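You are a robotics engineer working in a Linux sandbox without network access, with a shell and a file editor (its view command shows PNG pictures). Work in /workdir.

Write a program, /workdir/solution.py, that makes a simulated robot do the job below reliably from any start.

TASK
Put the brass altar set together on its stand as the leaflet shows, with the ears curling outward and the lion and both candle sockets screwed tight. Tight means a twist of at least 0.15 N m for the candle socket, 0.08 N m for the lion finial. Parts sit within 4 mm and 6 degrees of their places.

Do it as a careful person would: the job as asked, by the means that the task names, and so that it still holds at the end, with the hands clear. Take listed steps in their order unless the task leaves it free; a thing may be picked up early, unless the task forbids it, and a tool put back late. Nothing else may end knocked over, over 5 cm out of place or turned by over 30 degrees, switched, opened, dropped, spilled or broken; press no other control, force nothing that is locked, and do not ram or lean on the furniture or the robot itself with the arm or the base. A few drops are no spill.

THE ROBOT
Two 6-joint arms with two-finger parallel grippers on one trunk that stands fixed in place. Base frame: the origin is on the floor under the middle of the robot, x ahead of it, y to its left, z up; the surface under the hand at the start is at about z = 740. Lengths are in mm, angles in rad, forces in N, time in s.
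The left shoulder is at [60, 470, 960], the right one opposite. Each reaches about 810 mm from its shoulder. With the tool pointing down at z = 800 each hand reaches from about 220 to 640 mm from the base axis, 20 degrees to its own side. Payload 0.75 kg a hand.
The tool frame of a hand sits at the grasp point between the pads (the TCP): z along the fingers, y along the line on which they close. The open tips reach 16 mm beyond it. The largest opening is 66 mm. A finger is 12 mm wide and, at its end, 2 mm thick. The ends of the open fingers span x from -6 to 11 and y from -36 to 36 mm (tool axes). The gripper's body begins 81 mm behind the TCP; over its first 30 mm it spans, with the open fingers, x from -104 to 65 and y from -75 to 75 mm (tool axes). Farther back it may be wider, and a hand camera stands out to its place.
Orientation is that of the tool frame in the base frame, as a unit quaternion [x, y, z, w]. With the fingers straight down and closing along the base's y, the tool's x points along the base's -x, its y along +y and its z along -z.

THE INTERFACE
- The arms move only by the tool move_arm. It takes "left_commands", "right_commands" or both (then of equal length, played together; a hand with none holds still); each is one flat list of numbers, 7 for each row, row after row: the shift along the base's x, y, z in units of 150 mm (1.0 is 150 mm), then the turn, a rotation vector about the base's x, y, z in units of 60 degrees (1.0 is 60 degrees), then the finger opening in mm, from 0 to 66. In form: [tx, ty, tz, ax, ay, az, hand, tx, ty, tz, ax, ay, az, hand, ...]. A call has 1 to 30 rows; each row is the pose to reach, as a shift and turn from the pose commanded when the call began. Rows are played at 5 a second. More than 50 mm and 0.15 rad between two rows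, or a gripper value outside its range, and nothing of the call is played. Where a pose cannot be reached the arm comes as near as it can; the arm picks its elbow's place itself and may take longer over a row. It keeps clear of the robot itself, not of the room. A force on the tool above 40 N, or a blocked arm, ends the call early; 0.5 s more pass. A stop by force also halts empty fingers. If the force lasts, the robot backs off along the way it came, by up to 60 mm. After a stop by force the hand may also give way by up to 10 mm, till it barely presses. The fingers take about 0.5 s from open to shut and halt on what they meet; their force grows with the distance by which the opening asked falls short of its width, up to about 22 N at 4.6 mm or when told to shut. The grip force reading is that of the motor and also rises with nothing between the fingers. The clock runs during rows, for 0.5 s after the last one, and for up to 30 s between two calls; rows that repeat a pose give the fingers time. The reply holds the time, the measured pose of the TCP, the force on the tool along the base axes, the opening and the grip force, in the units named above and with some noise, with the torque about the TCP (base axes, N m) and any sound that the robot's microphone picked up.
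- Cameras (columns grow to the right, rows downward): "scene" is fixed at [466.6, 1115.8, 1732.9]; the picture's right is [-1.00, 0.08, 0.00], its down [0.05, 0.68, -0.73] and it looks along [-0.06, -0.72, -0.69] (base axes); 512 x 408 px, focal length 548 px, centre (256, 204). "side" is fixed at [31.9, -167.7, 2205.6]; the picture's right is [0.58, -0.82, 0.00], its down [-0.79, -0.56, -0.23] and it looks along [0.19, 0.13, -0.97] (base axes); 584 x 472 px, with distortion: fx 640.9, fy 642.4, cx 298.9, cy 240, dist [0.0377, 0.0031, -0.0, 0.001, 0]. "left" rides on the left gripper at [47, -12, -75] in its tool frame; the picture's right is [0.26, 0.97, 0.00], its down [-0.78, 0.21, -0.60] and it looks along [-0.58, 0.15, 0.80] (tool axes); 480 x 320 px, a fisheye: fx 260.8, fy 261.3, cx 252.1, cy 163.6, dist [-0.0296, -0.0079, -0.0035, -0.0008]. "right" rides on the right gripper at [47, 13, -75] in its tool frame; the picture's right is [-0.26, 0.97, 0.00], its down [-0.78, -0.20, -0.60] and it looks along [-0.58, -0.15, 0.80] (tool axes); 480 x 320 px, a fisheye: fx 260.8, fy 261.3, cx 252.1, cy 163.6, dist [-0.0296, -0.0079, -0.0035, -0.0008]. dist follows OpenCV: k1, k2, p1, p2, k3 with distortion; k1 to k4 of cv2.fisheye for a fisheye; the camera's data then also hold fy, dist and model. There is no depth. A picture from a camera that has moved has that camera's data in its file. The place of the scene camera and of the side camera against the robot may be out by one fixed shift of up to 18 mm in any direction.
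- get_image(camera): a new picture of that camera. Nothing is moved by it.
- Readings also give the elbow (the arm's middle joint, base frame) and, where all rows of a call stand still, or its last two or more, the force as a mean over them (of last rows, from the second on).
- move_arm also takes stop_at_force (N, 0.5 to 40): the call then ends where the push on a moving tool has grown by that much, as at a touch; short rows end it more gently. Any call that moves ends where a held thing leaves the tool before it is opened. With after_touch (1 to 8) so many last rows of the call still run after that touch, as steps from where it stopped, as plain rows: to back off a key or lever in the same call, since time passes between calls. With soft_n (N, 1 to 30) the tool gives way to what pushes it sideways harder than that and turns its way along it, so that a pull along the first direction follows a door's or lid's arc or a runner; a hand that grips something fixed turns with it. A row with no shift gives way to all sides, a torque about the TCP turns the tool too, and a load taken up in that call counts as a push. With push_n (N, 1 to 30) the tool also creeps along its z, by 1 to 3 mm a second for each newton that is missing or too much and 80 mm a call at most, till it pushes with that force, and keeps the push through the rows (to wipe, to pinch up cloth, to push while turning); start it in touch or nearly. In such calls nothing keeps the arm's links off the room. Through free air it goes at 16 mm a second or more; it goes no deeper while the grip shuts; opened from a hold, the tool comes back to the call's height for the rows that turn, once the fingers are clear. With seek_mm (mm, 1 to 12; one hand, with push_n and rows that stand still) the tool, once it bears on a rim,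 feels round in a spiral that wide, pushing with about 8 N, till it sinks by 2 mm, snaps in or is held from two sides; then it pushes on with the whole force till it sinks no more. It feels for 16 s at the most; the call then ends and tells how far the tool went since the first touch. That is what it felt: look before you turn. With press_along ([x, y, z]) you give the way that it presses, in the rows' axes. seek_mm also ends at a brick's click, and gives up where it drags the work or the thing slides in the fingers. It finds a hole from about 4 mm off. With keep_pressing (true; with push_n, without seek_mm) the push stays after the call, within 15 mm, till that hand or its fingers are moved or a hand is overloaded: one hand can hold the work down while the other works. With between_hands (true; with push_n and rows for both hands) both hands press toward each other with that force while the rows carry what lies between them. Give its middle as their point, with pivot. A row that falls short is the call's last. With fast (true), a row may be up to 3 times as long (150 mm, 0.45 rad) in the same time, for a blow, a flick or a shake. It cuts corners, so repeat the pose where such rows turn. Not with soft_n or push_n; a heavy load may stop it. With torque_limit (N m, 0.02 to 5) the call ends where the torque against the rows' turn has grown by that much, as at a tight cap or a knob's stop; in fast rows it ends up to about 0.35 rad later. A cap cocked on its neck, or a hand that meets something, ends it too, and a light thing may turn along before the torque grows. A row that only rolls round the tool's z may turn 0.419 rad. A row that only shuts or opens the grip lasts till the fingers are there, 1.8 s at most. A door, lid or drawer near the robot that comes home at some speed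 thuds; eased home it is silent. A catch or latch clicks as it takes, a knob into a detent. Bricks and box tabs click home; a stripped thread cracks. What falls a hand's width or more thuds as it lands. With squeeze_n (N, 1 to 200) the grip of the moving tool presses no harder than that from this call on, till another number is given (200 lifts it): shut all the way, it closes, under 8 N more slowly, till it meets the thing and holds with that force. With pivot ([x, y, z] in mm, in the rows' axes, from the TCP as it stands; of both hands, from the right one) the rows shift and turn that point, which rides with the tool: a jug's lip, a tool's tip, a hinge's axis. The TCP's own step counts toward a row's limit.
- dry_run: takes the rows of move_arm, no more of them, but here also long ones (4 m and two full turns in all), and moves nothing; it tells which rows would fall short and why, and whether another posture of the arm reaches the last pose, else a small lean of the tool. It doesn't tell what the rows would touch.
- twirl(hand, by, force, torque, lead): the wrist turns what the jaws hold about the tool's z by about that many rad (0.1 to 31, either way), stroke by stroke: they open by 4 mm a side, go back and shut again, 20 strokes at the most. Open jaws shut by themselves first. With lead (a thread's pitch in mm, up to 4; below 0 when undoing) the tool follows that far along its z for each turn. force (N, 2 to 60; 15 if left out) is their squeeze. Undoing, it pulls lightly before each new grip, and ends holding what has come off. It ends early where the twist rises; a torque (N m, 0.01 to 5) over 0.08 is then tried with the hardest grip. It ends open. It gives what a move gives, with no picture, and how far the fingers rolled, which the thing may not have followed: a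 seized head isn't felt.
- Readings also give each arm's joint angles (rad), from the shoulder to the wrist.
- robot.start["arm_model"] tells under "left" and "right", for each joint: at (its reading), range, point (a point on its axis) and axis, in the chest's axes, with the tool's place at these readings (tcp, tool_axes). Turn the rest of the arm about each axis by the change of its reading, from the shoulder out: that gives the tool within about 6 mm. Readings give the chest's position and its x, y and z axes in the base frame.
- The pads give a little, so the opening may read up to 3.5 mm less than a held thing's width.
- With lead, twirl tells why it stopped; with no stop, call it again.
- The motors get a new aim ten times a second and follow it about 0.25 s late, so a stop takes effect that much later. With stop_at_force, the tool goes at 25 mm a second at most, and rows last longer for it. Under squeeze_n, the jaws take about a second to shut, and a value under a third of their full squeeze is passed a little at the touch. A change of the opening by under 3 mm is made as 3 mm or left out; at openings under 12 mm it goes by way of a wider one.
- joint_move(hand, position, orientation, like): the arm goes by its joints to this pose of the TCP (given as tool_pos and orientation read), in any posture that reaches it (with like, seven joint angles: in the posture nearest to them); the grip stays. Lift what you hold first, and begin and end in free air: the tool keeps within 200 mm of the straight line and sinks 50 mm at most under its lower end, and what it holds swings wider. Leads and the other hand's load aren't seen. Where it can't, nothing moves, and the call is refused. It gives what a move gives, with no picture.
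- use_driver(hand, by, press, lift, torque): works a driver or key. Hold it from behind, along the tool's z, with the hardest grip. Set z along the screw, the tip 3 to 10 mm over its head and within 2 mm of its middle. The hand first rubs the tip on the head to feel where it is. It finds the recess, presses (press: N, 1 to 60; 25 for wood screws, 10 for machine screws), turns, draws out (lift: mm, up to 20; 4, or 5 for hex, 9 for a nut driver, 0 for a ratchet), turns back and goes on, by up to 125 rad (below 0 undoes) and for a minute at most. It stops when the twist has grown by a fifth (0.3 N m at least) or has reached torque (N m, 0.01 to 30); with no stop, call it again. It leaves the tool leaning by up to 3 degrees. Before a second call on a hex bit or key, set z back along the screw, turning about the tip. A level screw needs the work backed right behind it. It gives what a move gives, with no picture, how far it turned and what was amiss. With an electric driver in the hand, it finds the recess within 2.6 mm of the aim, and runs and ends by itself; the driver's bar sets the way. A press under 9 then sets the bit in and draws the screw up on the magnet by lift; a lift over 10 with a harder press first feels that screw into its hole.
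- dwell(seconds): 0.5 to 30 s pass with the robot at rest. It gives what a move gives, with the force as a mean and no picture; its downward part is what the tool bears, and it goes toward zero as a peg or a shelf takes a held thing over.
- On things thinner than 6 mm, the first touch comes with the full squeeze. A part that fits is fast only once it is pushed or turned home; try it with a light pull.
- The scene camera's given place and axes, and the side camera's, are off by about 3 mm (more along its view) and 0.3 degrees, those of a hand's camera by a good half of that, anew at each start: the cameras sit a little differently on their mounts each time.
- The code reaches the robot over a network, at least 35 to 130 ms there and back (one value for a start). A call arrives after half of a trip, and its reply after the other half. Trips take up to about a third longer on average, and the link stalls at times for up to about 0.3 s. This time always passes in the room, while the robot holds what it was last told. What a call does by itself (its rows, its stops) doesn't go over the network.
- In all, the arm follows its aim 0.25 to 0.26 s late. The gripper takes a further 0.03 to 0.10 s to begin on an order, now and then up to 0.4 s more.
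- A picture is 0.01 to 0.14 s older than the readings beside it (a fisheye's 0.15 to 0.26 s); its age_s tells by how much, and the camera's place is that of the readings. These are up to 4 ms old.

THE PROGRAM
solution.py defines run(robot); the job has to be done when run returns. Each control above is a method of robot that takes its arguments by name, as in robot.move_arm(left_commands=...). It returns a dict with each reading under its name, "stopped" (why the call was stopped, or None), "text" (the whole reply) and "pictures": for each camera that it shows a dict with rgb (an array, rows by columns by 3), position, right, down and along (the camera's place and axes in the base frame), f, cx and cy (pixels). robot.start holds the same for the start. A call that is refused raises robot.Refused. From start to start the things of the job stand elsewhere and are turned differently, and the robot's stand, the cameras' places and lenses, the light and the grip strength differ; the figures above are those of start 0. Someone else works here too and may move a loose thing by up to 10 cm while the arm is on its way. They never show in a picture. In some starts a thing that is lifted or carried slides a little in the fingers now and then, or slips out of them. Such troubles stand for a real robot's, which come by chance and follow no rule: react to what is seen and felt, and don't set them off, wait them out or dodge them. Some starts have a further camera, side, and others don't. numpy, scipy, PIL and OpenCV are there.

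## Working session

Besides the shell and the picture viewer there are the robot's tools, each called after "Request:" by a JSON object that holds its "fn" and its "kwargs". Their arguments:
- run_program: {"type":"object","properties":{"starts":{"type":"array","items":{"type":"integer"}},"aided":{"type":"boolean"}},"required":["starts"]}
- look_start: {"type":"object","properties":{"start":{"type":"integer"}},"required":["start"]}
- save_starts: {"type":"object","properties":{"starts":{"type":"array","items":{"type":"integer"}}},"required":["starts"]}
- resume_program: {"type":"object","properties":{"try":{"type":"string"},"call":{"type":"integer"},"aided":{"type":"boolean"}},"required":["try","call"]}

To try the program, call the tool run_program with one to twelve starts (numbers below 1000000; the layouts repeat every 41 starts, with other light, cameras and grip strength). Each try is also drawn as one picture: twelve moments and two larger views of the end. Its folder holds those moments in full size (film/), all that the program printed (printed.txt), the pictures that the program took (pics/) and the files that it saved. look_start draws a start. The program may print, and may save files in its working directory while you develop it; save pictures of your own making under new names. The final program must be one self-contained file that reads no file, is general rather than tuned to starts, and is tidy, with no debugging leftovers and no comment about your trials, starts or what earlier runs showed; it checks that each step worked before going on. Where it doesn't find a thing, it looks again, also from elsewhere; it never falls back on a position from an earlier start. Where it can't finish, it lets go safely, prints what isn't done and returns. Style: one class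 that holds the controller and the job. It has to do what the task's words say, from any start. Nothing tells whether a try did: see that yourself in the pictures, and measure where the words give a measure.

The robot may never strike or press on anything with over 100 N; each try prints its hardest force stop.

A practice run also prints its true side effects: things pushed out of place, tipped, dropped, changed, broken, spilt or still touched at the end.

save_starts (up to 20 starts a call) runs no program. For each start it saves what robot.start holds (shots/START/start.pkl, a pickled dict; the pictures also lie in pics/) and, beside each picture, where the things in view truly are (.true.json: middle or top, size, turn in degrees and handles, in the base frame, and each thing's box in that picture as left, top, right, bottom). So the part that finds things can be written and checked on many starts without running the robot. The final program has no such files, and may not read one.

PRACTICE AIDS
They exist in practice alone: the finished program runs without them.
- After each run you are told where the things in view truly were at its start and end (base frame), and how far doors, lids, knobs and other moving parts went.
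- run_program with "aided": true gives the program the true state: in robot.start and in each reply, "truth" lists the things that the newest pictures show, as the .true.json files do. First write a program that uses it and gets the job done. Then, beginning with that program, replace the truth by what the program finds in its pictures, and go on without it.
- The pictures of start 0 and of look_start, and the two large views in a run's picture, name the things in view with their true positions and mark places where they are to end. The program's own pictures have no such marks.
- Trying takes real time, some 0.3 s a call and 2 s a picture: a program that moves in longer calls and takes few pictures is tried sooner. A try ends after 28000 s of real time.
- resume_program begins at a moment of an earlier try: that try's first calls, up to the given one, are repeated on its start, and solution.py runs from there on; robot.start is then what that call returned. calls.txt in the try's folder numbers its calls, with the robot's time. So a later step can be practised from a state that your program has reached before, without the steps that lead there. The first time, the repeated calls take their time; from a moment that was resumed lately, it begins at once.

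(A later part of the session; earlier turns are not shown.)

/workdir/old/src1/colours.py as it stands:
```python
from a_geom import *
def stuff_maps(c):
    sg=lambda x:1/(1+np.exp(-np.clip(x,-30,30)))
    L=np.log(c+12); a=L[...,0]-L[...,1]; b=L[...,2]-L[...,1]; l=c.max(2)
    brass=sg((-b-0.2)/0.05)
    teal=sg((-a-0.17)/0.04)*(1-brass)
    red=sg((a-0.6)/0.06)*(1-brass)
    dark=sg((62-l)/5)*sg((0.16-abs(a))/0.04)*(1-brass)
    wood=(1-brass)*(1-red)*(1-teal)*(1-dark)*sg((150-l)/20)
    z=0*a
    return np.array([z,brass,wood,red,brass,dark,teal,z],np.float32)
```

```bash
cd /workdir; cat src/a_geom.py src/b_see.py
```

```text
"""Puts the brass altar set together on its stand.

The hand cameras find the parts by their outlines. Every picture also goes into one Kalman filter that holds the
parts' poses and the errors of both arms, so that a held part can be brought to its seat within a millimetre.
Lengths are in mm and angles in rad. A twist is three turns followed by three shifts.
"""
import itertools
from types import SimpleNamespace as Rec

import cv2
import numpy as np
from scipy import ndimage
from scipy.linalg import block_diag
from scipy.spatial.transform import Rotation

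DEG = np.pi / 180
UP = np.array([0.0, 0.0, 1.0])
TABLE_Z = 740.0
HANDS = ("left", "right")


# ---------------------------------------------------------------- poses and cameras

def length(v):
    return np.linalg.norm(v, axis=-1)


def unit(v):
    return v / (length(v)[..., None] + 1e-12)


def cross(a, b):
    return np.stack([a[..., 1] * b[..., 2] - a[..., 2] * b[..., 1], a[..., 2] * b[..., 0] - a[..., 0] * b[..., 2],
                     a[..., 0] * b[..., 1] - a[..., 1] * b[..., 0]], -1)


def pose(shift=(0, 0, 0), turn=(0, 0, 0)):
    """4 x 4 poses from shifts and rotation vectors."""
    shift, turn = np.broadcast_arrays(np.asarray(shift, float), np.asarray(turn, float))
    T = np.zeros(shift.shape[:-1] + (4, 4))
    T[..., :3, :3] = Rotation.from_rotvec(np.array(turn).reshape(-1, 3)).as_matrix().reshape(shift.shape + (3,))
    T[..., :3, 3], T[..., 3, 3] = shift, 1
    return T


def at(x=0.0, y=0.0, z=0.0, yaw=0.0):
    x, y, z, yaw = np.broadcast_arrays(x, y, z, yaw)
    return pose(np.stack([x, y, z], -1), yaw[..., None] * UP)


def nudge(twist):
    return pose(twist[..., 3:], twist[..., :3])


def twist_of(T):
    turn = Rotation.from_matrix(T[..., :3, :3].reshape(-1, 3, 3)).as_rotvec()
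    return np.concatenate([turn.reshape(T.shape[:-2] + (3,)), T[..., :3, 3]], -1)


def inverse(T):
    out = np.zeros(T.shape)
    out[..., :3, :3] = np.swapaxes(T[..., :3, :3], -1, -2)
    out[..., :3, 3] = -(out[..., :3, :3] @ T[..., :3, 3:])[..., 0]
    out[..., 3, 3] = 1
    return out


def carry(T, points):
    """Points moved by a pose, or the same points moved by each of many poses."""
    shift = T[:3, 3] if T.ndim == 2 else T[..., None, :3, 3]
    return np.asarray(points, float) @ np.swapaxes(T[..., :3, :3], -1, -2) + shift


def about(frame, move):
    """A move that is given in a frame, as a move in the frame's parent."""
    return frame @ move @ inverse(frame)


def between(A, B, share):
    """Poses on the straight way from A to B."""
    turn = twist_of(B @ inverse(A))[:3]
    share = np.asarray(share, float)[..., None]
    return pose(A[:3, 3] + share * (B[:3, 3] - A[:3, 3]), share * turn) @ pose(-A[:3, 3]) @ A


def adjoint(T):
    """Takes a twist from the frame T to its parent frame."""
    A = np.zeros((6, 6))
    A[:3, :3] = A[3:, 3:] = T[:3, :3]
    A[3:, :3] = cross(T[:3, 3], T[:3, :3].T).T
    return A


def righted(T):
    """The pose after the smallest turn that sets its z upright."""
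    axis = cross(T[:3, 2], UP)
    return about(pose(T[:3, 3]), pose(turn=unit(axis) * lean_of(T))) @ T


def lean_of(T):
    return np.arccos(np.clip(T[..., 2, 2], -1, 1))


def yaw_of(T):
    return np.arctan2(T[..., 1, 0], T[..., 0, 0])


def wrap(angle, period=2 * np.pi):
    return (angle + period / 2) % period - period / 2


def spread(turn, shift):
    """The sizes of a twist's six parts, from one or three turns in degrees and one or three shifts."""
    return np.r_[np.broadcast_to(turn, 3) * DEG, np.broadcast_to(shift, 3)]


def project(cam, X):
    """Fisheye pixels of points in the camera's frame."""
    r = np.hypot(X[..., 0], X[..., 1]) + 1e-9
    t = np.minimum(np.arctan2(r, X[..., 2]), 1.45)
    s, k = t * t, cam.dist
    gain = t * (1 + s * (k[0] + s * (k[1] + s * (k[2] + s * k[3])))) / r
    return X[..., :2] * gain[..., None] * cam.f + cam.c


# ---------------------------------------------------------------- meshes

OTHER, BRASS, WOOD, RED, PINE, DARK, TEAL, STEEL = range(8)


def loft(rings, stuff, place=np.eye(4), capped=True):
    """A surface through rings of points that run anticlockwise about the way from the first to the last."""
    rings = np.array(rings, float)
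    if capped:
        rings = np.concatenate([0 * rings[:1] + rings[0].mean(0), rings, 0 * rings[:1] + rings[-1].mean(0)])
    return carry(place, rings), np.broadcast_to(stuff, len(rings) - 1)


def circle(r, z, n=36):
    a = np.arange(n) * 2 * np.pi / n
    return np.c_[r * np.cos(a), r * np.sin(a), np.full(n, z)]


def oblong(a, b, z, corner=None):
    signs = [(1, 1), (-1, 1), (-1, -1), (1, -1)]
    if corner is None:
        return [(sx * a, sy * b, z) for sx, sy in signs]
    return [(sx * (a - corner) + corner * np.cos(t), sy * (b - corner) + corner * np.sin(t), z)
            for i, (sx, sy) in enumerate(signs) for t in (i + np.linspace(0, 1, 6)) * np.pi / 2]


def turned(profile, stuff=BRASS, n=36, place=np.eye(4), capped=True):
    return loft([circle(r, z, n) for r, z in profile], stuff, place, capped)


def boxy(rings, stuff=BRASS, place=np.eye(4), capped=True):
    return loft([oblong(*ring) for ring in rings], stuff, place, capped)


def blob(centre, radii, lean=0.0):
    place = pose(centre, (0, lean * DEG, 0)) @ np.diag([*radii, 1])
    return turned([(np.sin(t), -np.cos(t)) for t in np.linspace(0, np.pi, 11)], n=16, place=place, capped=False)


def mesh(pieces):
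    """Faces and edges of some lofts."""
    points, quads, edges, stuff = [], [], [], []
    for rings, bands in pieces:
        k, n = rings.shape[:2]
        v = sum(map(len, points)) + np.arange(k * n).reshape(k, n)
        f = sum(map(len, quads)) + np.arange((k - 1) * n).reshape(k - 1, n)
        w = np.roll(v, -1, 1)
        points.append(rings.reshape(-1, 3))
        quads.append(np.stack([v[:-1], w[:-1], w[1:], v[1:]], -1).reshape(-1, 4))
        edges.append(np.stack([v[1:-1], w[1:-1], f[:-1], f[1:]], -1).reshape(-1, 4))
        edges.append(np.stack([v[:-1], v[1:], np.roll(f, 1, 1), f], -1).reshape(-1, 4))
        stuff.append(np.repeat(bands, n))
    V, Q, E = np.concatenate(points), np.concatenate(quads), np.concatenate(edges)
    N = unit(cross(V[Q[:, 2]] - V[Q[:, 0]], V[Q[:, 3]] - V[Q[:, 1]]))
    E = E[length(V[E[:, 0]] - V[E[:, 1]]) > 1e-6]
    middle = (V.min(0) + V.max(0)) / 2
    return Rec(V=V, Q=Q, E=E, N=N, offset=(N * V[Q].mean(1)).sum(1), stuff=np.concatenate(stuff),
               crease=(N[E[:, 2]] * N[E[:, 3]]).sum(1) < 0.6, middle=middle, radius=length(V - middle).max())


def first_hit(bodies, dirs):
    """Distance and stuff of what rays from the camera meet first. Bodies are (mesh, pose in the camera's frame)."""
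    depth, stuff = np.full(len(dirs), np.inf), np.zeros(len(dirs), int)
    for m, T in bodies:
        middle = carry(T, m.middle)
        gap = middle @ middle - m.radius ** 2
        near = np.flatnonzero(dirs @ middle > np.sqrt(gap)) if gap > 0 else np.arange(len(dirs))
        if not len(near):
            continue
        eye = inverse(T)[:3, 3]
        height = m.offset - m.N @ eye
        front = np.flatnonzero(height < 0)
        corners = (m.V - eye)[m.Q[front]]
        walls = unit(cross(np.roll(corners, -1, 1), corners)).astype(np.float32)
        local = (dirs[near] @ T[:3, :3]).astype(np.float32)
        inside = local @ walls[:, 0].T >= -1e-7
        inside &= local @ walls[:, 2].T >= -1e-7
        ray, face = np.nonzero(inside)
        keep = ((local[ray] * walls[face, 1]).sum(1) >= -1e-7) & ((local[ray] * walls[face, 3]).sum(1) >= -1e-7)
        ray, face = near[ray[keep]], front[face[keep]]
        t = height[face] / np.minimum((dirs[ray] @ T[:3, :3] * m.N[face]).sum(1), -1e-6)
        np.minimum.at(depth, ray, t)
        won = t <= depth[ray]
        stuff[ray[won]] = m.stuff[face[won]]
    return depth, stuff


def edge_points(m, T, step):
    """Points, about step radians apart, on the outline and creases of a mesh at the pose T in the camera's frame."""
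    eye = inverse(T)[:3, 3]
    front = m.N @ eye > m.offset
    one, two = front[m.E[:, 2]], front[m.E[:, 3]]
    E = m.E[(one != two) | (m.crease & one)]
    a, along = m.V[E[:, 0]], m.V[E[:, 1]] - m.V[E[:, 0]]
    sight = a + along / 2 - eye
    span = length(cross(along, unit(sight))) / np.maximum(length(sight), 30) + 1e-9
    ends = np.cumsum(span)
    marks = np.arange(step / 2, span.sum(), step)
    i = np.minimum(np.searchsorted(ends, marks), len(ends) - 1)
    share = 1 - (ends[i] - marks) / span[i]
    E, x = E[i], a[i] + share[:, None] * along[i]
    inner = np.where(front[E[:, 2]], E[:, 2], E[:, 3])
    outer = E[:, 2] + E[:, 3] - inner
    normal = unit(cross(along[i], x - eye))
    normal *= np.sign((normal * (x - m.V[m.Q[inner]].mean(1))).sum(1) + 1e-12)[:, None]
    return Rec(x=x, normal=normal, outline=~front[outer], inner=m.stuff[inner], outer=m.stuff[outer], edge=E[:, :2],
               share=share)
from a_geom import *


# ---------------------------------------------------------------- outlines in pictures

def stuff_maps(colour):
    """How much each pixel looks like each stuff, judged by its hue and brightness."""
    def step(x):
        return 0.5 + 0.5 * np.tanh(x / 2)

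    level = np.log(colour + 12)
    red, blue, green = level[..., 0] - level[..., 1], level[..., 2] - level[..., 1], colour[..., 1]
    yellow = step((-blue - 0.19) / 0.04)
    pine = yellow * step((blue + 0.46) / 0.03) * step((red - 0.07) / 0.025) * step((205 - green) / 8)
    plain = 1 - yellow
    shine = plain * step((green - 238) / 5)
    teal = plain * step((-red - 0.17) / 0.04)
    crimson = plain * step((red - 0.56) / 0.05)
    dark = (plain - teal) * step((62 - colour.max(2)) / 5) * step((0.12 - red) / 0.03)
    wood = np.maximum(plain - crimson - dark, 0) * step((red - 0.02) / 0.04) * step((190 - green) / 20)
    maps = {BRASS: yellow - pine + 0.7 * shine, WOOD: wood, RED: crimson, PINE: pine, DARK: dark, TEAL: teal}
    return np.array([maps.get(stuff, 0 * red) * 255 for stuff in range(8)]).astype(np.uint8)


def read_camera(picture):
    """A hand camera's picture with its lens, its given pose, and what each pixel seems to show."""
    u, _, vt = np.linalg.svd(np.array([picture["right"], picture["down"], picture["along"]], float).T)
    given = pose(picture["position"])
    given[:3, :3] = u @ vt
    colour = cv2.GaussianBlur(np.asarray(picture["rgb"], np.float32), (0, 0), 0.6)
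    black = cv2.morphologyEx((colour.max(2) < 5).astype(np.uint8), cv2.MORPH_OPEN, np.ones((5, 5)))
    return Rec(given=given, f=np.array([picture["f"], picture["fy"]], float), dist=picture["dist"], colour=colour,
               c=np.array([picture["cx"], picture["cy"]], float) - 0.5, stuff=stuff_maps(colour),
               valid=255 * cv2.erode(1 - black, np.ones((7, 7)), borderValue=0))


def sample(image, uv):
    """Bilinear values of an image at an array of pixels."""
    flat = uv.reshape(-1, 2).astype(np.float32)
    count = len(flat)
    flat = np.resize(flat, (count // 1024 + 1, 1024, 2))
    out = cv2.remap(image, flat, None, cv2.INTER_LINEAR, borderMode=cv2.BORDER_REPLICATE)
    return out.reshape(-1, *image.shape[2:])[:count].reshape(uv.shape[:-1] + image.shape[2:])


def stuff_at(cam, stuff, uv):
    """How much the pixels look like the stuff that is named for each."""
    rows = cam.stuff.shape[1]
    spots = np.stack([uv[..., 0], np.clip(uv[..., 1], 0, rows - 1) + rows * np.asarray(stuff)], -1)
    return sample(cam.stuff.reshape(-1, cam.stuff.shape[2]), spots) / 255


def open_at(cam, uv):
    """Whether the pixels are in the picture and show something else than the dark robot."""
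    return (sample(cam.valid, uv) == 255) & (stuff_at(cam, DARK, uv) < 0.5)


def some(rows, keep):
    return Rec(**{key: value[keep] for key, value in vars(rows).items()})


def visible_edges(cam, bodies, wanted, spacing=3.0):
    """The edge points of the wanted bodies that the camera should see, with the stuff on both of their sides."""
    found = []
    for index in wanted:
        m, T = bodies[index]
        middle = carry(T, m.middle)
        far = length(middle)
        if far < m.radius or np.arccos(middle[2] / far) - np.arcsin(m.radius / far) < 1.05:
            e = edge_points(m, T, spacing / cam.f[0])
            e.body, e.X, e.M = np.full(len(e.x), index), carry(T, e.x), e.normal @ T[:3, :3].T
            found.append(vars(e))
    if not found:
        return None
    e = Rec(**{key: np.concatenate([f[key] for f in found]) for key in found[0]})
    e.uv = project(cam, e.X)
    e = some(e, (sample(cam.valid, e.uv) == 255) & (e.X[:, 2] > 5))
    e.size = length(e.X) / cam.f[0]
    depth, behind = first_hit(bodies, unit(e.X + e.M * (e.size * np.where(e.outline, 1.0, 0.2))[:, None]))
    e.outer = np.where(e.outline, behind, e.outer)
    e.step = project(cam, e.X + e.M * e.size[:, None]) - e.uv
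    e.marked = (e.inner != e.outer) & (e.inner != STEEL)
    e = some(e, depth > length(e.X) - 1.0)
    return e if len(e.x) else None


def find_edges(cam, e, reach):
    """Looks across each edge point for the picture's edges: their offsets in pixels and how well they suit."""
    offsets = np.arange(-reach - 2.5, reach + 2.6, 0.5)
    line = e.uv[:, None] + offsets[:, None] * e.step[:, None]
    along = unit(e.step)[:, None, ::-1] * [-1, 1]
    colour = sum(sample(cam.colour, line + k * along) for k in (-1.2, 0, 1.2)) / 3
    own = stuff_at(cam, e.inner[:, None], line)
    change = length(colour[:, 6:-4] - colour[:, 4:-6])
    strength = change / (12 + 0.12 * colour[:, 5:-5].mean(2))
    within, beyond = np.maximum(own[:, :-10], own[:, 2:-8]), np.minimum(own[:, 10:], own[:, 8:-2])
    suits = np.where(e.marked[:, None], np.clip(within - beyond, 0.03, 1), 0.4)
    dark = stuff_at(cam, DARK, line)
    suits = suits * np.where(((e.inner != DARK) & (e.outer != DARK))[:, None], 1 - 0.9 * dark[:, 10:], 1)
    score = suits * strength ** 2 / (strength ** 2 + 0.25) * (sample(cam.valid, line[:, 5:-5]) == 255)
    before, here, after = change[:, :-2], change[:, 1:-1], change[:, 2:]
    score = score[:, 1:-1] * ((here > before) & (here >= after))
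    exact = offsets[6:-6] + 0.25 * (before - after) / np.minimum(before - 2 * here + after, -1e-3)
    best = np.argsort(-score, axis=1)[:, :4]
    e.scores = np.take_along_axis(score, best, 1)
    e.offsets = np.where(e.scores > 0, np.take_along_axis(exact, best, 1), 99.0)
    return e


def match(e, moved, sigma):
    """For each edge point, moved by so many pixels, the offset to its edge in the picture and the trust in it."""
    odds = e.scores * np.exp(-0.5 * ((e.offsets - moved[:, None]) / sigma[:, None]) ** 2)
    total = odds.sum(1) + 1e-9
    return (odds * e.offsets).sum(1) / total, (odds * e.scores).sum(1) / (total + 0.12)


def contrast(cam, e, poses, gap):
    """For poses of a body in the camera's frame: the sum over its outline of its stuff inside less its stuff
    outside, and how many points of the outline are open to view."""
    inside, outside = (project(cam, carry(poses, e.x + e.normal * side[:, None]))
                       for side in (-np.minimum(gap, 3.0) / 2 - gap / 2 + 0 * e.size, gap + 0 * e.size))
    seen = open_at(cam, inside) & (sample(cam.valid, outside) == 255)
    return ((stuff_at(cam, e.inner, inside) - stuff_at(cam, e.inner, outside)) * seen).sum(-1), seen.sum(-1)


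def best_pose(cams, shape, T, frame, reach, rng, rounds=4, tries=250):
    """The pose of a mesh, within a reach of twists in a frame, whose outline suits the pictures best; its score."""
    score = 0.0
    for k in range(rounds):
        twists = rng.uniform(-1, 1, (tries, 6)) * reach * 0.45 ** k
        twists[0] = 0
        poses = about(frame, nudge(twists)) @ T
        lever = length(carry(T, shape.middle) - frame[:3, 3]) + shape.radius / 2
        coarse = (reach[:3].max() * lever + reach[3:].max()) * 0.45 ** k / 6
        total, seen, count = 0.0, 0.0, 0
        for cam in cams:
            back = inverse(cam.T)
            e = visible_edges(cam, [(shape, back @ T)] + cam.bodies, [0], 4.0)
            if e is not None and e.marked.sum() > 5:
                e = some(e, np.flatnonzero(e.marked)[::e.marked.sum() // 70 + 1])
                gain, points = contrast(cam, e, back @ poses, max(coarse, 1.5 * np.median(e.size)))
                total, seen, count = total + gain, seen + points, count + len(e.x)
        if not count:
            return T, 0.0
        scores = total / np.maximum(seen, 0.7 * np.max(seen) + 10)
        T, score = poses[scores.argmax()], scores.max()
        frame = about(frame, nudge(twists[scores.argmax()])) @ frame
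    return T, score
```

```bash
cd /workdir; cat src/c_arm.py src/d_parts.py
```

```text
from a_geom import *


# ---------------------------------------------------------------- the arms

SHOULDER = {"left": at(60, 470, 960), "right": at(60, -470, 960)}
SENSE = {"left": np.array([-1, 1, 1, -1, 1, -1]), "right": np.ones(6)}  # makes both arms' joints turn alike
JOINTS = [0, 1, 3, 4, 5, 6]  # the readings that belong to a joint
LINKS = np.array([(0, 0, 0), (0, 0, 0), (59.55, 0, 300), (0, 0, 200), (0, 0, 100), (0, 0, 199.7)])
AXES = [2, 1, 1, 2, 1, 2]
LOWER = np.array([-3.054, -1.815, 0.2, -3.054, -1.832, -3.054])
UPPER = np.array([3.054, 1.221, 3.106, 3.054, 2.199, 3.054])
MASSES = [(1, 0.79, (21, 0, 227)), (2, 0.32, (0, 0, 106)), (3, 0.41, (0, 0, 51)), (4, 0.12, (-11, 0, 47)),
          (5, 0.59, (-23, 0, -91))]  # link, kg, centre
SAG = np.array([0, 0.18, 0.15, 0.45, 0.47, 0.45]) * DEG  # how far a joint gives for each N m
DOWN = pose(turn=(0, np.pi, 0))

# Balls (x, y, z, radius) round the gripper, a finger with its pad at y = 0, and the links.
GRIPPER_BALLS = np.array(
    [(x, y, -97, 21) for x in (-14, 10) for y in range(-56, 57, 28)]
    + [(x, y, z, 19) for x in (-88, -64, -42) for y in (-9, 9) for z in (-98, -120)]
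    + [(x, y, -82, 17) for x in (36, 50) for y in (-14, 14)]
    + [(0, 0, z, 40) for z in (-135, -165, -200)], float)
FINGER_BALLS = np.array(
    [(x, 1.2, 14.5, 1.7) for x in (0, 4, 8)] + [(x, 3, 7, 3.2) for x in (-2, 8)] + [(x, 5, -2, 4.5) for x in (-4, 9)]
    + [(x, 8.5, -14, 6.5) for x in (-6, 9)] + [(x, 13, -30, 9) for x in (-9, 10)]
    + [(x, 16, -49, 12) for x in (-11, 4, 19)] + [(x, 18, -68, 12) for x in (-5, 7)], float)
LINK_BALLS = [(1, np.array([(0, 0, 150, 45), (0, 0, 220, 45), (20, 0, 290, 50)], float)),
              (2, np.array([(0, 0, z, 36) for z in range(0, 300, 40)], float))]

# The rows of a survey: joint angles in degrees, with the waist counted toward the other arm.
SURVEY = np.zeros((1, 6))
REST = np.array([-10, -48, 118, 0, 100, 0]) * DEG


def frames(base, q):
    """The six links' poses for joint angles (or rows of them); the last is the tool's."""
    out, T = [], base
    for offset, axis, angle in zip(LINKS, AXES, np.moveaxis(np.asarray(q, float), -1, 0)):
        step = np.zeros(angle.shape + (4, 4))
        i, j = (axis + 1) % 3, (axis + 2) % 3
        step[..., i, i] = step[..., j, j] = np.cos(angle)
        step[..., j, i], step[..., i, j] = np.sin(angle), -np.sin(angle)
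        step[..., axis, axis], step[..., :3, 3], step[..., 3, 3] = 1, offset, 1
        T = T @ step
        out.append(T)
    return out


def joints_for(T, flip):
    """Joint angles for tool poses in the shoulder's frame, with the wrist bent one way (1) or the other (-1)."""
    wrist = T[..., :3, 3] - LINKS[5, 2] * T[..., :3, 2]
    upper, fore, crook = length(LINKS[2]), LINKS[3, 2] + LINKS[4, 2], np.arctan2(LINKS[2, 0], LINKS[2, 2])
    cosine = (length(wrist) ** 2 - upper ** 2 - fore ** 2) / (2 * upper * fore)
    bend = np.arccos(np.clip(cosine, -1, 1))
    waist = np.arctan2(wrist[..., 1], wrist[..., 0])
    shoulder = (np.arctan2(length(wrist[..., :2]), wrist[..., 2]) - crook
                - np.arctan2(fore * np.sin(bend), upper + fore * np.cos(bend)))
    slope = shoulder + bend + crook
    x = np.stack([np.cos(waist) * np.cos(slope), np.sin(waist) * np.cos(slope), -np.sin(slope)], -1)
    y = np.stack([-np.sin(waist), np.cos(waist), 0 * waist], -1)
    M = np.stack([x, y, cross(x, y)], -2) @ T[..., :3, :3]
    return np.stack([waist, shoulder, bend + crook, np.arctan2(flip * M[..., 1, 2], flip * M[..., 0, 2]),
                     flip * np.arccos(np.clip(M[..., 2, 2], -1, 1)),
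                     np.arctan2(flip * M[..., 2, 1], -flip * M[..., 2, 0])], -1)


def leeway(q):
    """How far joint angles are from the nearest end of a range; a stretched elbow counts as one."""
    return np.minimum(q - LOWER, UPPER - q).min(-1)


def joint_twists(links):
    """The twist in the base frame that each joint gives, as columns."""
    axes = np.array([T[:3, axis] for T, axis in zip(links, AXES)])
    return np.c_[axes, cross(np.array([T[:3, 3] for T in links]), axes)].T


def weight_torques(q, load):
    """The torques (N m) of the arm's weight and of a load (kg) at the tool."""
    links = frames(np.eye(4), q)
    torques = np.zeros(np.shape(q))
    for link, kg, centre in MASSES + [(5, load, (0, 0, 0))]:
        spot = links[link][..., :3, :3] @ centre + links[link][..., :3, 3]
        for j in range(link + 1):
            moment = cross(spot - links[j][..., :3, 3], -9.81e-3 * kg * UP)
            torques[..., j] += (moment * links[j][..., :3, AXES[j]]).sum(-1)
    return torques


def friction_band(torques):
    """How far each joint trails its aim when it slides."""
    return (np.array([0.25, 0.18, 0.28, 0.16, 0.14, 0.26]) + [0, 0.08, 0.06, 0, 0.05, 0] * abs(torques)) * DEG


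def finger_balls(gap):
    one = FINGER_BALLS + [0, gap / 2, 0, 0]
    return np.r_[one, one * [1, -1, 1, 1]]


def solid(a, b, z0, z1, corner=0.0, x=0.0, y=0.0):
    """An upright box with rounded corners: its pose, half sizes and corner radius."""
    return at(x, y, (z0 + z1) / 2), np.array([a, b, (z1 - z0) / 2]), corner


def drum(r, z0, z1, x=0.0, y=0.0):
    return solid(r, r, z0, z1, r, x, y)


ROBOT_SOLIDS = [solid(200, 604, 798, 834, x=-16), drum(62, 834, 1010, 60, 470), drum(62, 834, 1010, 60, -470)]


def clearance(T, balls, solids, cap=40.0):
    """For each pose, the least distance (up to cap) between balls that ride on it and the solids."""
    shape, T = T.shape[:-2], T.reshape(-1, 4, 4)
    least = np.full(len(T), cap)
    middle = (balls[:, :3].min(0) + balls[:, :3].max(0)) / 2
    radius = (length(balls[:, :3] - middle) + balls[:, 3]).max()
    centres = T[:, :3, :3] @ middle + T[:, :3, 3]
    for place, half, corner in solids:
        back = inverse(place)
        near = np.flatnonzero(length(np.maximum(abs(carry(back, centres)) - half, 0)) < radius + least)
        if len(near):
            x, y, z = np.moveaxis(abs((back @ T[near])[:, :3] @ np.c_[balls[:, :3], np.ones(len(balls))].T), 1, 0)
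            x, y, z = x - (half[0] - corner), y - (half[1] - corner), z - half[2]
            flat = np.hypot(np.maximum(x, 0), np.maximum(y, 0)) + np.minimum(np.maximum(x, y), 0) - corner
            far = np.hypot(np.maximum(flat, 0), np.maximum(z, 0)) + np.minimum(np.maximum(flat, z), 0)
            least[near] = np.minimum(least[near], (far - balls[:, 3]).min(1))
    return least.reshape(shape)
from c_arm import *


# ---------------------------------------------------------------- the parts

def bored(profile, bore=4.6, n=36):
    top = profile[-1][1]
    return turned([(bore, 0)] + profile + [(bore, top), (bore - 0.8, top - 1)], n=n)


def grips(point, width, pitches, yaws=(0,), bite=6.0):
    """Tool poses in a part's frame that pinch it level at a point, which lies bite beyond the TCP."""
    return [Rec(T=at(*point, yaw * DEG) @ pose(turn=(0, -pitch * DEG, 0)) @ DOWN @ at(-2.5, 0, -bite),
                point=np.array(point, float), width=width, pitch=pitch * DEG)
            for pitch in pitches for yaw in yaws]


def lying(shape, dip=0.0, roll=0.0):
    """A part's pose on its side over the origin, with its top dipping so many degrees."""
    T = pose(turn=(0, (90 + dip) * DEG, 0)) @ at(yaw=roll * DEG)
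    points = carry(T, shape.V)
    return pose(-np.r_[(points.min(0) + points.max(0))[:2] / 2, points[:, 2].min()]) @ T


def part(pieces, solids, kg=0.0, turns=24, holds=(), sides=(), stands=True):
    """A kind of part. It looks the same after each of so many turns; sides are its ways to lie (dip, roll)."""
    shape = mesh(pieces)
    balls = [shape.V[0]]
    while len(balls) < 24:
        balls.append(shape.V[length(shape.V[:, None] - np.array(balls)).min(1).argmax()])
    return Rec(mesh=shape, solids=solids, kg=kg, turns=turns, holds=list(holds), balls=np.c_[balls, np.zeros(24)],
               rests=[np.eye(4)] * stands + [lying(shape, *side) for side in sides])


STAND_FLOOR, STAND_TOP, STICK_X = 24.5, 31.0, 138.2
EAR_BAND = [(-4.5, 0, 4.5, 0), (-4.5, 19.3, 4.5, 19.3), (-6.1, 19.9, 7, 19.4), (0, 38.5, 13.8, 35.6),
            (2.3, 45.7, 13.7, 45.7), (1.2, 57.2, 12.4, 56.9), (4.1, 69, 14.8, 65.8), (11.9, 82.4, 16.8, 70),
            (19.5, 84.7, 22.7, 67.7), (28.1, 82.2, 29.4, 72.9)]
FINGER_RINGS = [(-80.3, -14.1, 15.8, 7.9, 29), (-60.7, -16, 20.2, 6.4, 26.1), (-50.3, -23.8, 29.9, 6, 25.6),
                (-35.2, -19.1, 19.3, 4.9, 22.8), (-26.2, -16, 17.3, 4.1, 19.8), (16, -1.1, 8.8, 0, 1.5)]
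FINGERS = [mesh([loft([[(x1, s * y1, z), (x0, s * y1, z), (x0, s * y0, z), (x1, s * y0, z)][::s]
                       for z, x0, x1, y0, y1 in FINGER_RINGS], DARK)]) for s in (1, -1)]
ANY_PITCH = (-90, -75, -60, -45, -30, -15, 0, 15, 30, 45, 60, 75, 90)

KINDS = {
    "stand": part(
        [boxy([(1, 1, 11), (190, 58, 11), (190, 58, STAND_TOP), (175, 41, STAND_TOP)], WOOD, capped=False),
         boxy([(97, 54, STAND_TOP), (43.2, 32.2, STAND_TOP), (43.2, 32.2, STAND_FLOOR), (1, 1, STAND_FLOOR)],
              [WOOD, WOOD, RED], capped=False)]
        + [turned([(52, STAND_TOP), (37.4, STAND_TOP), (37.4, STAND_FLOOR), (1, STAND_FLOOR)], [WOOD, WOOD, RED], 48,
                  at(x), False) for x in (-STICK_X, STICK_X)],
        [solid(190, 58, 0, STAND_TOP)], turns=2),
    "rack": part([boxy([(100, 30, 0), (100, 30, 24)], PINE)], [solid(100, 30, 0, 24)], turns=2),
    "burner": part(
        [boxy([(41.1, 30.2, 0), (41.1, 30.2, 9)]),
         boxy([(29.9, 16.9, 34.8, 11.9), (42.2, 30.8, 36.6, 15.5), (50.6, 33.1, 53.4, 21), (52.8, 36.4, 62.8, 22.5),
               (49.6, 33.7, 73, 21.3), (38.5, 26.1, 87.7, 16.8), (38.6, 26.2, 97.3, 16.2), (40.2, 27.6, 100.9, 17.3),
               (40.6, 28, 102.6, 18.7), (35.9, 25, 102.7, 16.2), (34.8, 24.6, 86.4, 14.6)])]
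        + [boxy([(9, 7.8, 54.3), (9, 7.8, 76.9), (5.5, 4.7, 76.9), (5.5, 4.7, 60)], place=at(x)) for x in (-59.2, 59.2)]
        + [turned([(5.2, 9), (5.2, 35)], n=12, place=at(x, y)) for x in (-30, 30) for y in (-20, 20)],
        [solid(41, 30, 0, 40), solid(53, 36.5, 36, 78, 21), solid(41, 28, 78, 103, 16), solid(68, 8, 54, 77)],
        0.5, 2, grips((0, 0, 95), 52, (-45, -30, -15, 0, 15, 30, 45, 55), bite=6)),
    "ear": part(
        [loft([[(x1, 3.8, z1), (x0, 3.8, z0), (x0, -3.8, z0), (x1, -3.8, z1)] for x0, z0, x1, z1 in EAR_BAND], BRASS)],
        [solid(10, 4, 0, 66, x=4), solid(13, 4, 66, 85, x=16)],
        0.06, 1, grips((7.5, 0, 55), 8, ANY_PITCH, (0, 180), 8), [(0, 90), (0, -90)], stands=False),
    "lid": part(
        [boxy([(35, 23, 0, 14.8), (35, 23.5, 5.9, 13), (39.6, 27.2, 6, 17.3), (40.6, 28.1, 15.8, 18.6),
               (35.4, 23.9, 20.3, 14.4), (27.4, 19.2, 28.4, 12), (13.2, 11.9, 33.9, 6.7)]),
         turned([(2.1, 30), (2.1, 42.6)], STEEL, 12)],
        [solid(41, 28, 0, 19, 16), solid(29, 20, 19, 33, 12), drum(3, 33, 43)],
        0.12, 2, grips((0, 0, 13), 56, (-45, -30, -15, 0, 15, 30, 45), bite=11)),
    "lion": part(
        [turned([(3.5, 4), (3.8, 0), (13.8, 0), (13.8, 9.5)]), blob((-3.5, 0, 18.7), (12.1, 9, 7.8), 1.6),
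         blob((3.4, 0, 25.5), (8.7, 8.6, 9.1)), blob((4.2, 0, 37.5), (9.5, 9.6, 11.5), -2.4),
         blob((12.5, 0, 36.9), (5.7, 5, 4.1)), blob((-12.5, 0, 28.6), (3.8, 3.7, 10.6))]
        + [blob((5.2, y, 48.1), (2.3, 2.3, 2.3)) for y in (-7.8, 7.8)]
        + [loft([circle(2.5, 9.5, 12) + (10.9, y, 0), circle(2.5, 27, 12) + (7.9, y, 0)], BRASS) for y in (-6.1, 6.1)],
        [drum(14, 0, 10), solid(17, 10, 10, 50, 9, x=1)],
        0.08, 1, grips((0, 0, 7), 27.6, (-90, -75, -60, -50, -40, 40, 50, 60, 75, 90), range(0, 360, 45), 11),
        [(7.5, 90), (7.5, -90)]),
    "foot": part(
        [turned([(35, 0), (36, 8.5), (32, 8.7), (32.5, 12.1), (27.2, 15.4), (19, 21.6), (12.6, 29.4), (12.2, 35.7),
                 (13.2, 37.6), (14.3, 40)], n=48), turned([(2.8, 38), (2.8, 163.5)], STEEL, 16)],
        [drum(36, 0, 14), drum(22, 14, 24), drum(14.5, 24, 40), drum(3, 40, 164)],
        0.3, 24, grips((0, 0, 100), 6, ANY_PITCH, bite=8) + grips((0, 0, 37), 27, ANY_PITCH, bite=10), [(11.4, 0)]),
    "baluster": part(
        [bored([(13.4, 0), (14.7, 1.9), (17.5, 6.3), (19.8, 12.2), (20.5, 17.1), (19.2, 23.9), (16.8, 29.1),
                (12.6, 36.5), (11.9, 42.1), (12.5, 46)])],
        [drum(20.5, 0, 30), drum(14, 30, 46)],
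        0.15, 24, grips((0, 0, 20), 41, ANY_PITCH, bite=8) + grips((0, 0, 41), 25, ANY_PITCH, bite=10), [(10, 0)]),
    "catcher": part(
        [bored([(11.9, 0), (19.6, 3), (31.1, 8.2), (42.4, 12.2), (42.7, 13.3), (30, 9.1), (18, 6), (10.2, 6.6),
                (10.4, 22.6), (12, 25.1), (12.6, 26)], n=48)],
        [drum(20, 0, 7), drum(43, 7, 13.5), drum(12.6, 13, 26)],
        0.12, 24, grips((0, 0, 20), 23, (-45, -30, -15, 0, 15, 30, 45, 55), bite=10)),
    "sleeve": part(
        [bored([(12.4, 0), (12.5, 3.6), (9.2, 7.8), (9.8, 16.5), (11.9, 19.7), (9.1, 25.1), (10.3, 32.6),
                (11.8, 36.3), (12.5, 40)])],
        [drum(12.5, 0, 40)], 0.06, 24, grips((0, 0, 24), 23, ANY_PITCH, bite=8), [(0, 0)]),
    "socket": part(
        [turned([(12.4, 0), (13.4, 11.8), (12.3, 13.5), (13.1, 29.6), (15.2, 31.6), (15.6, 32), (10.3, 32),
                 (10.3, 11.8)])],
        [drum(13.5, 0, 29), drum(15.6, 29, 32)], 0.06, 24, grips((0, 0, 19), 26, ANY_PITCH, bite=9), [(-4, 0)]),
    "candle": part(
        [turned([(7.8, 0), (7.8, 65.6), (3.1, 71.9)], RED, 24)],
        [drum(8, 0, 76)], 0.015, 24, grips((0, 0, 48), 16, ANY_PITCH, bite=8), [(0, 0)]),
}
RACK_SLOTS = [("candle", -80), ("ear", -32.3), ("ear", 23.6), ("candle", 80)]
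RACK_FLOOR = 5.0
```

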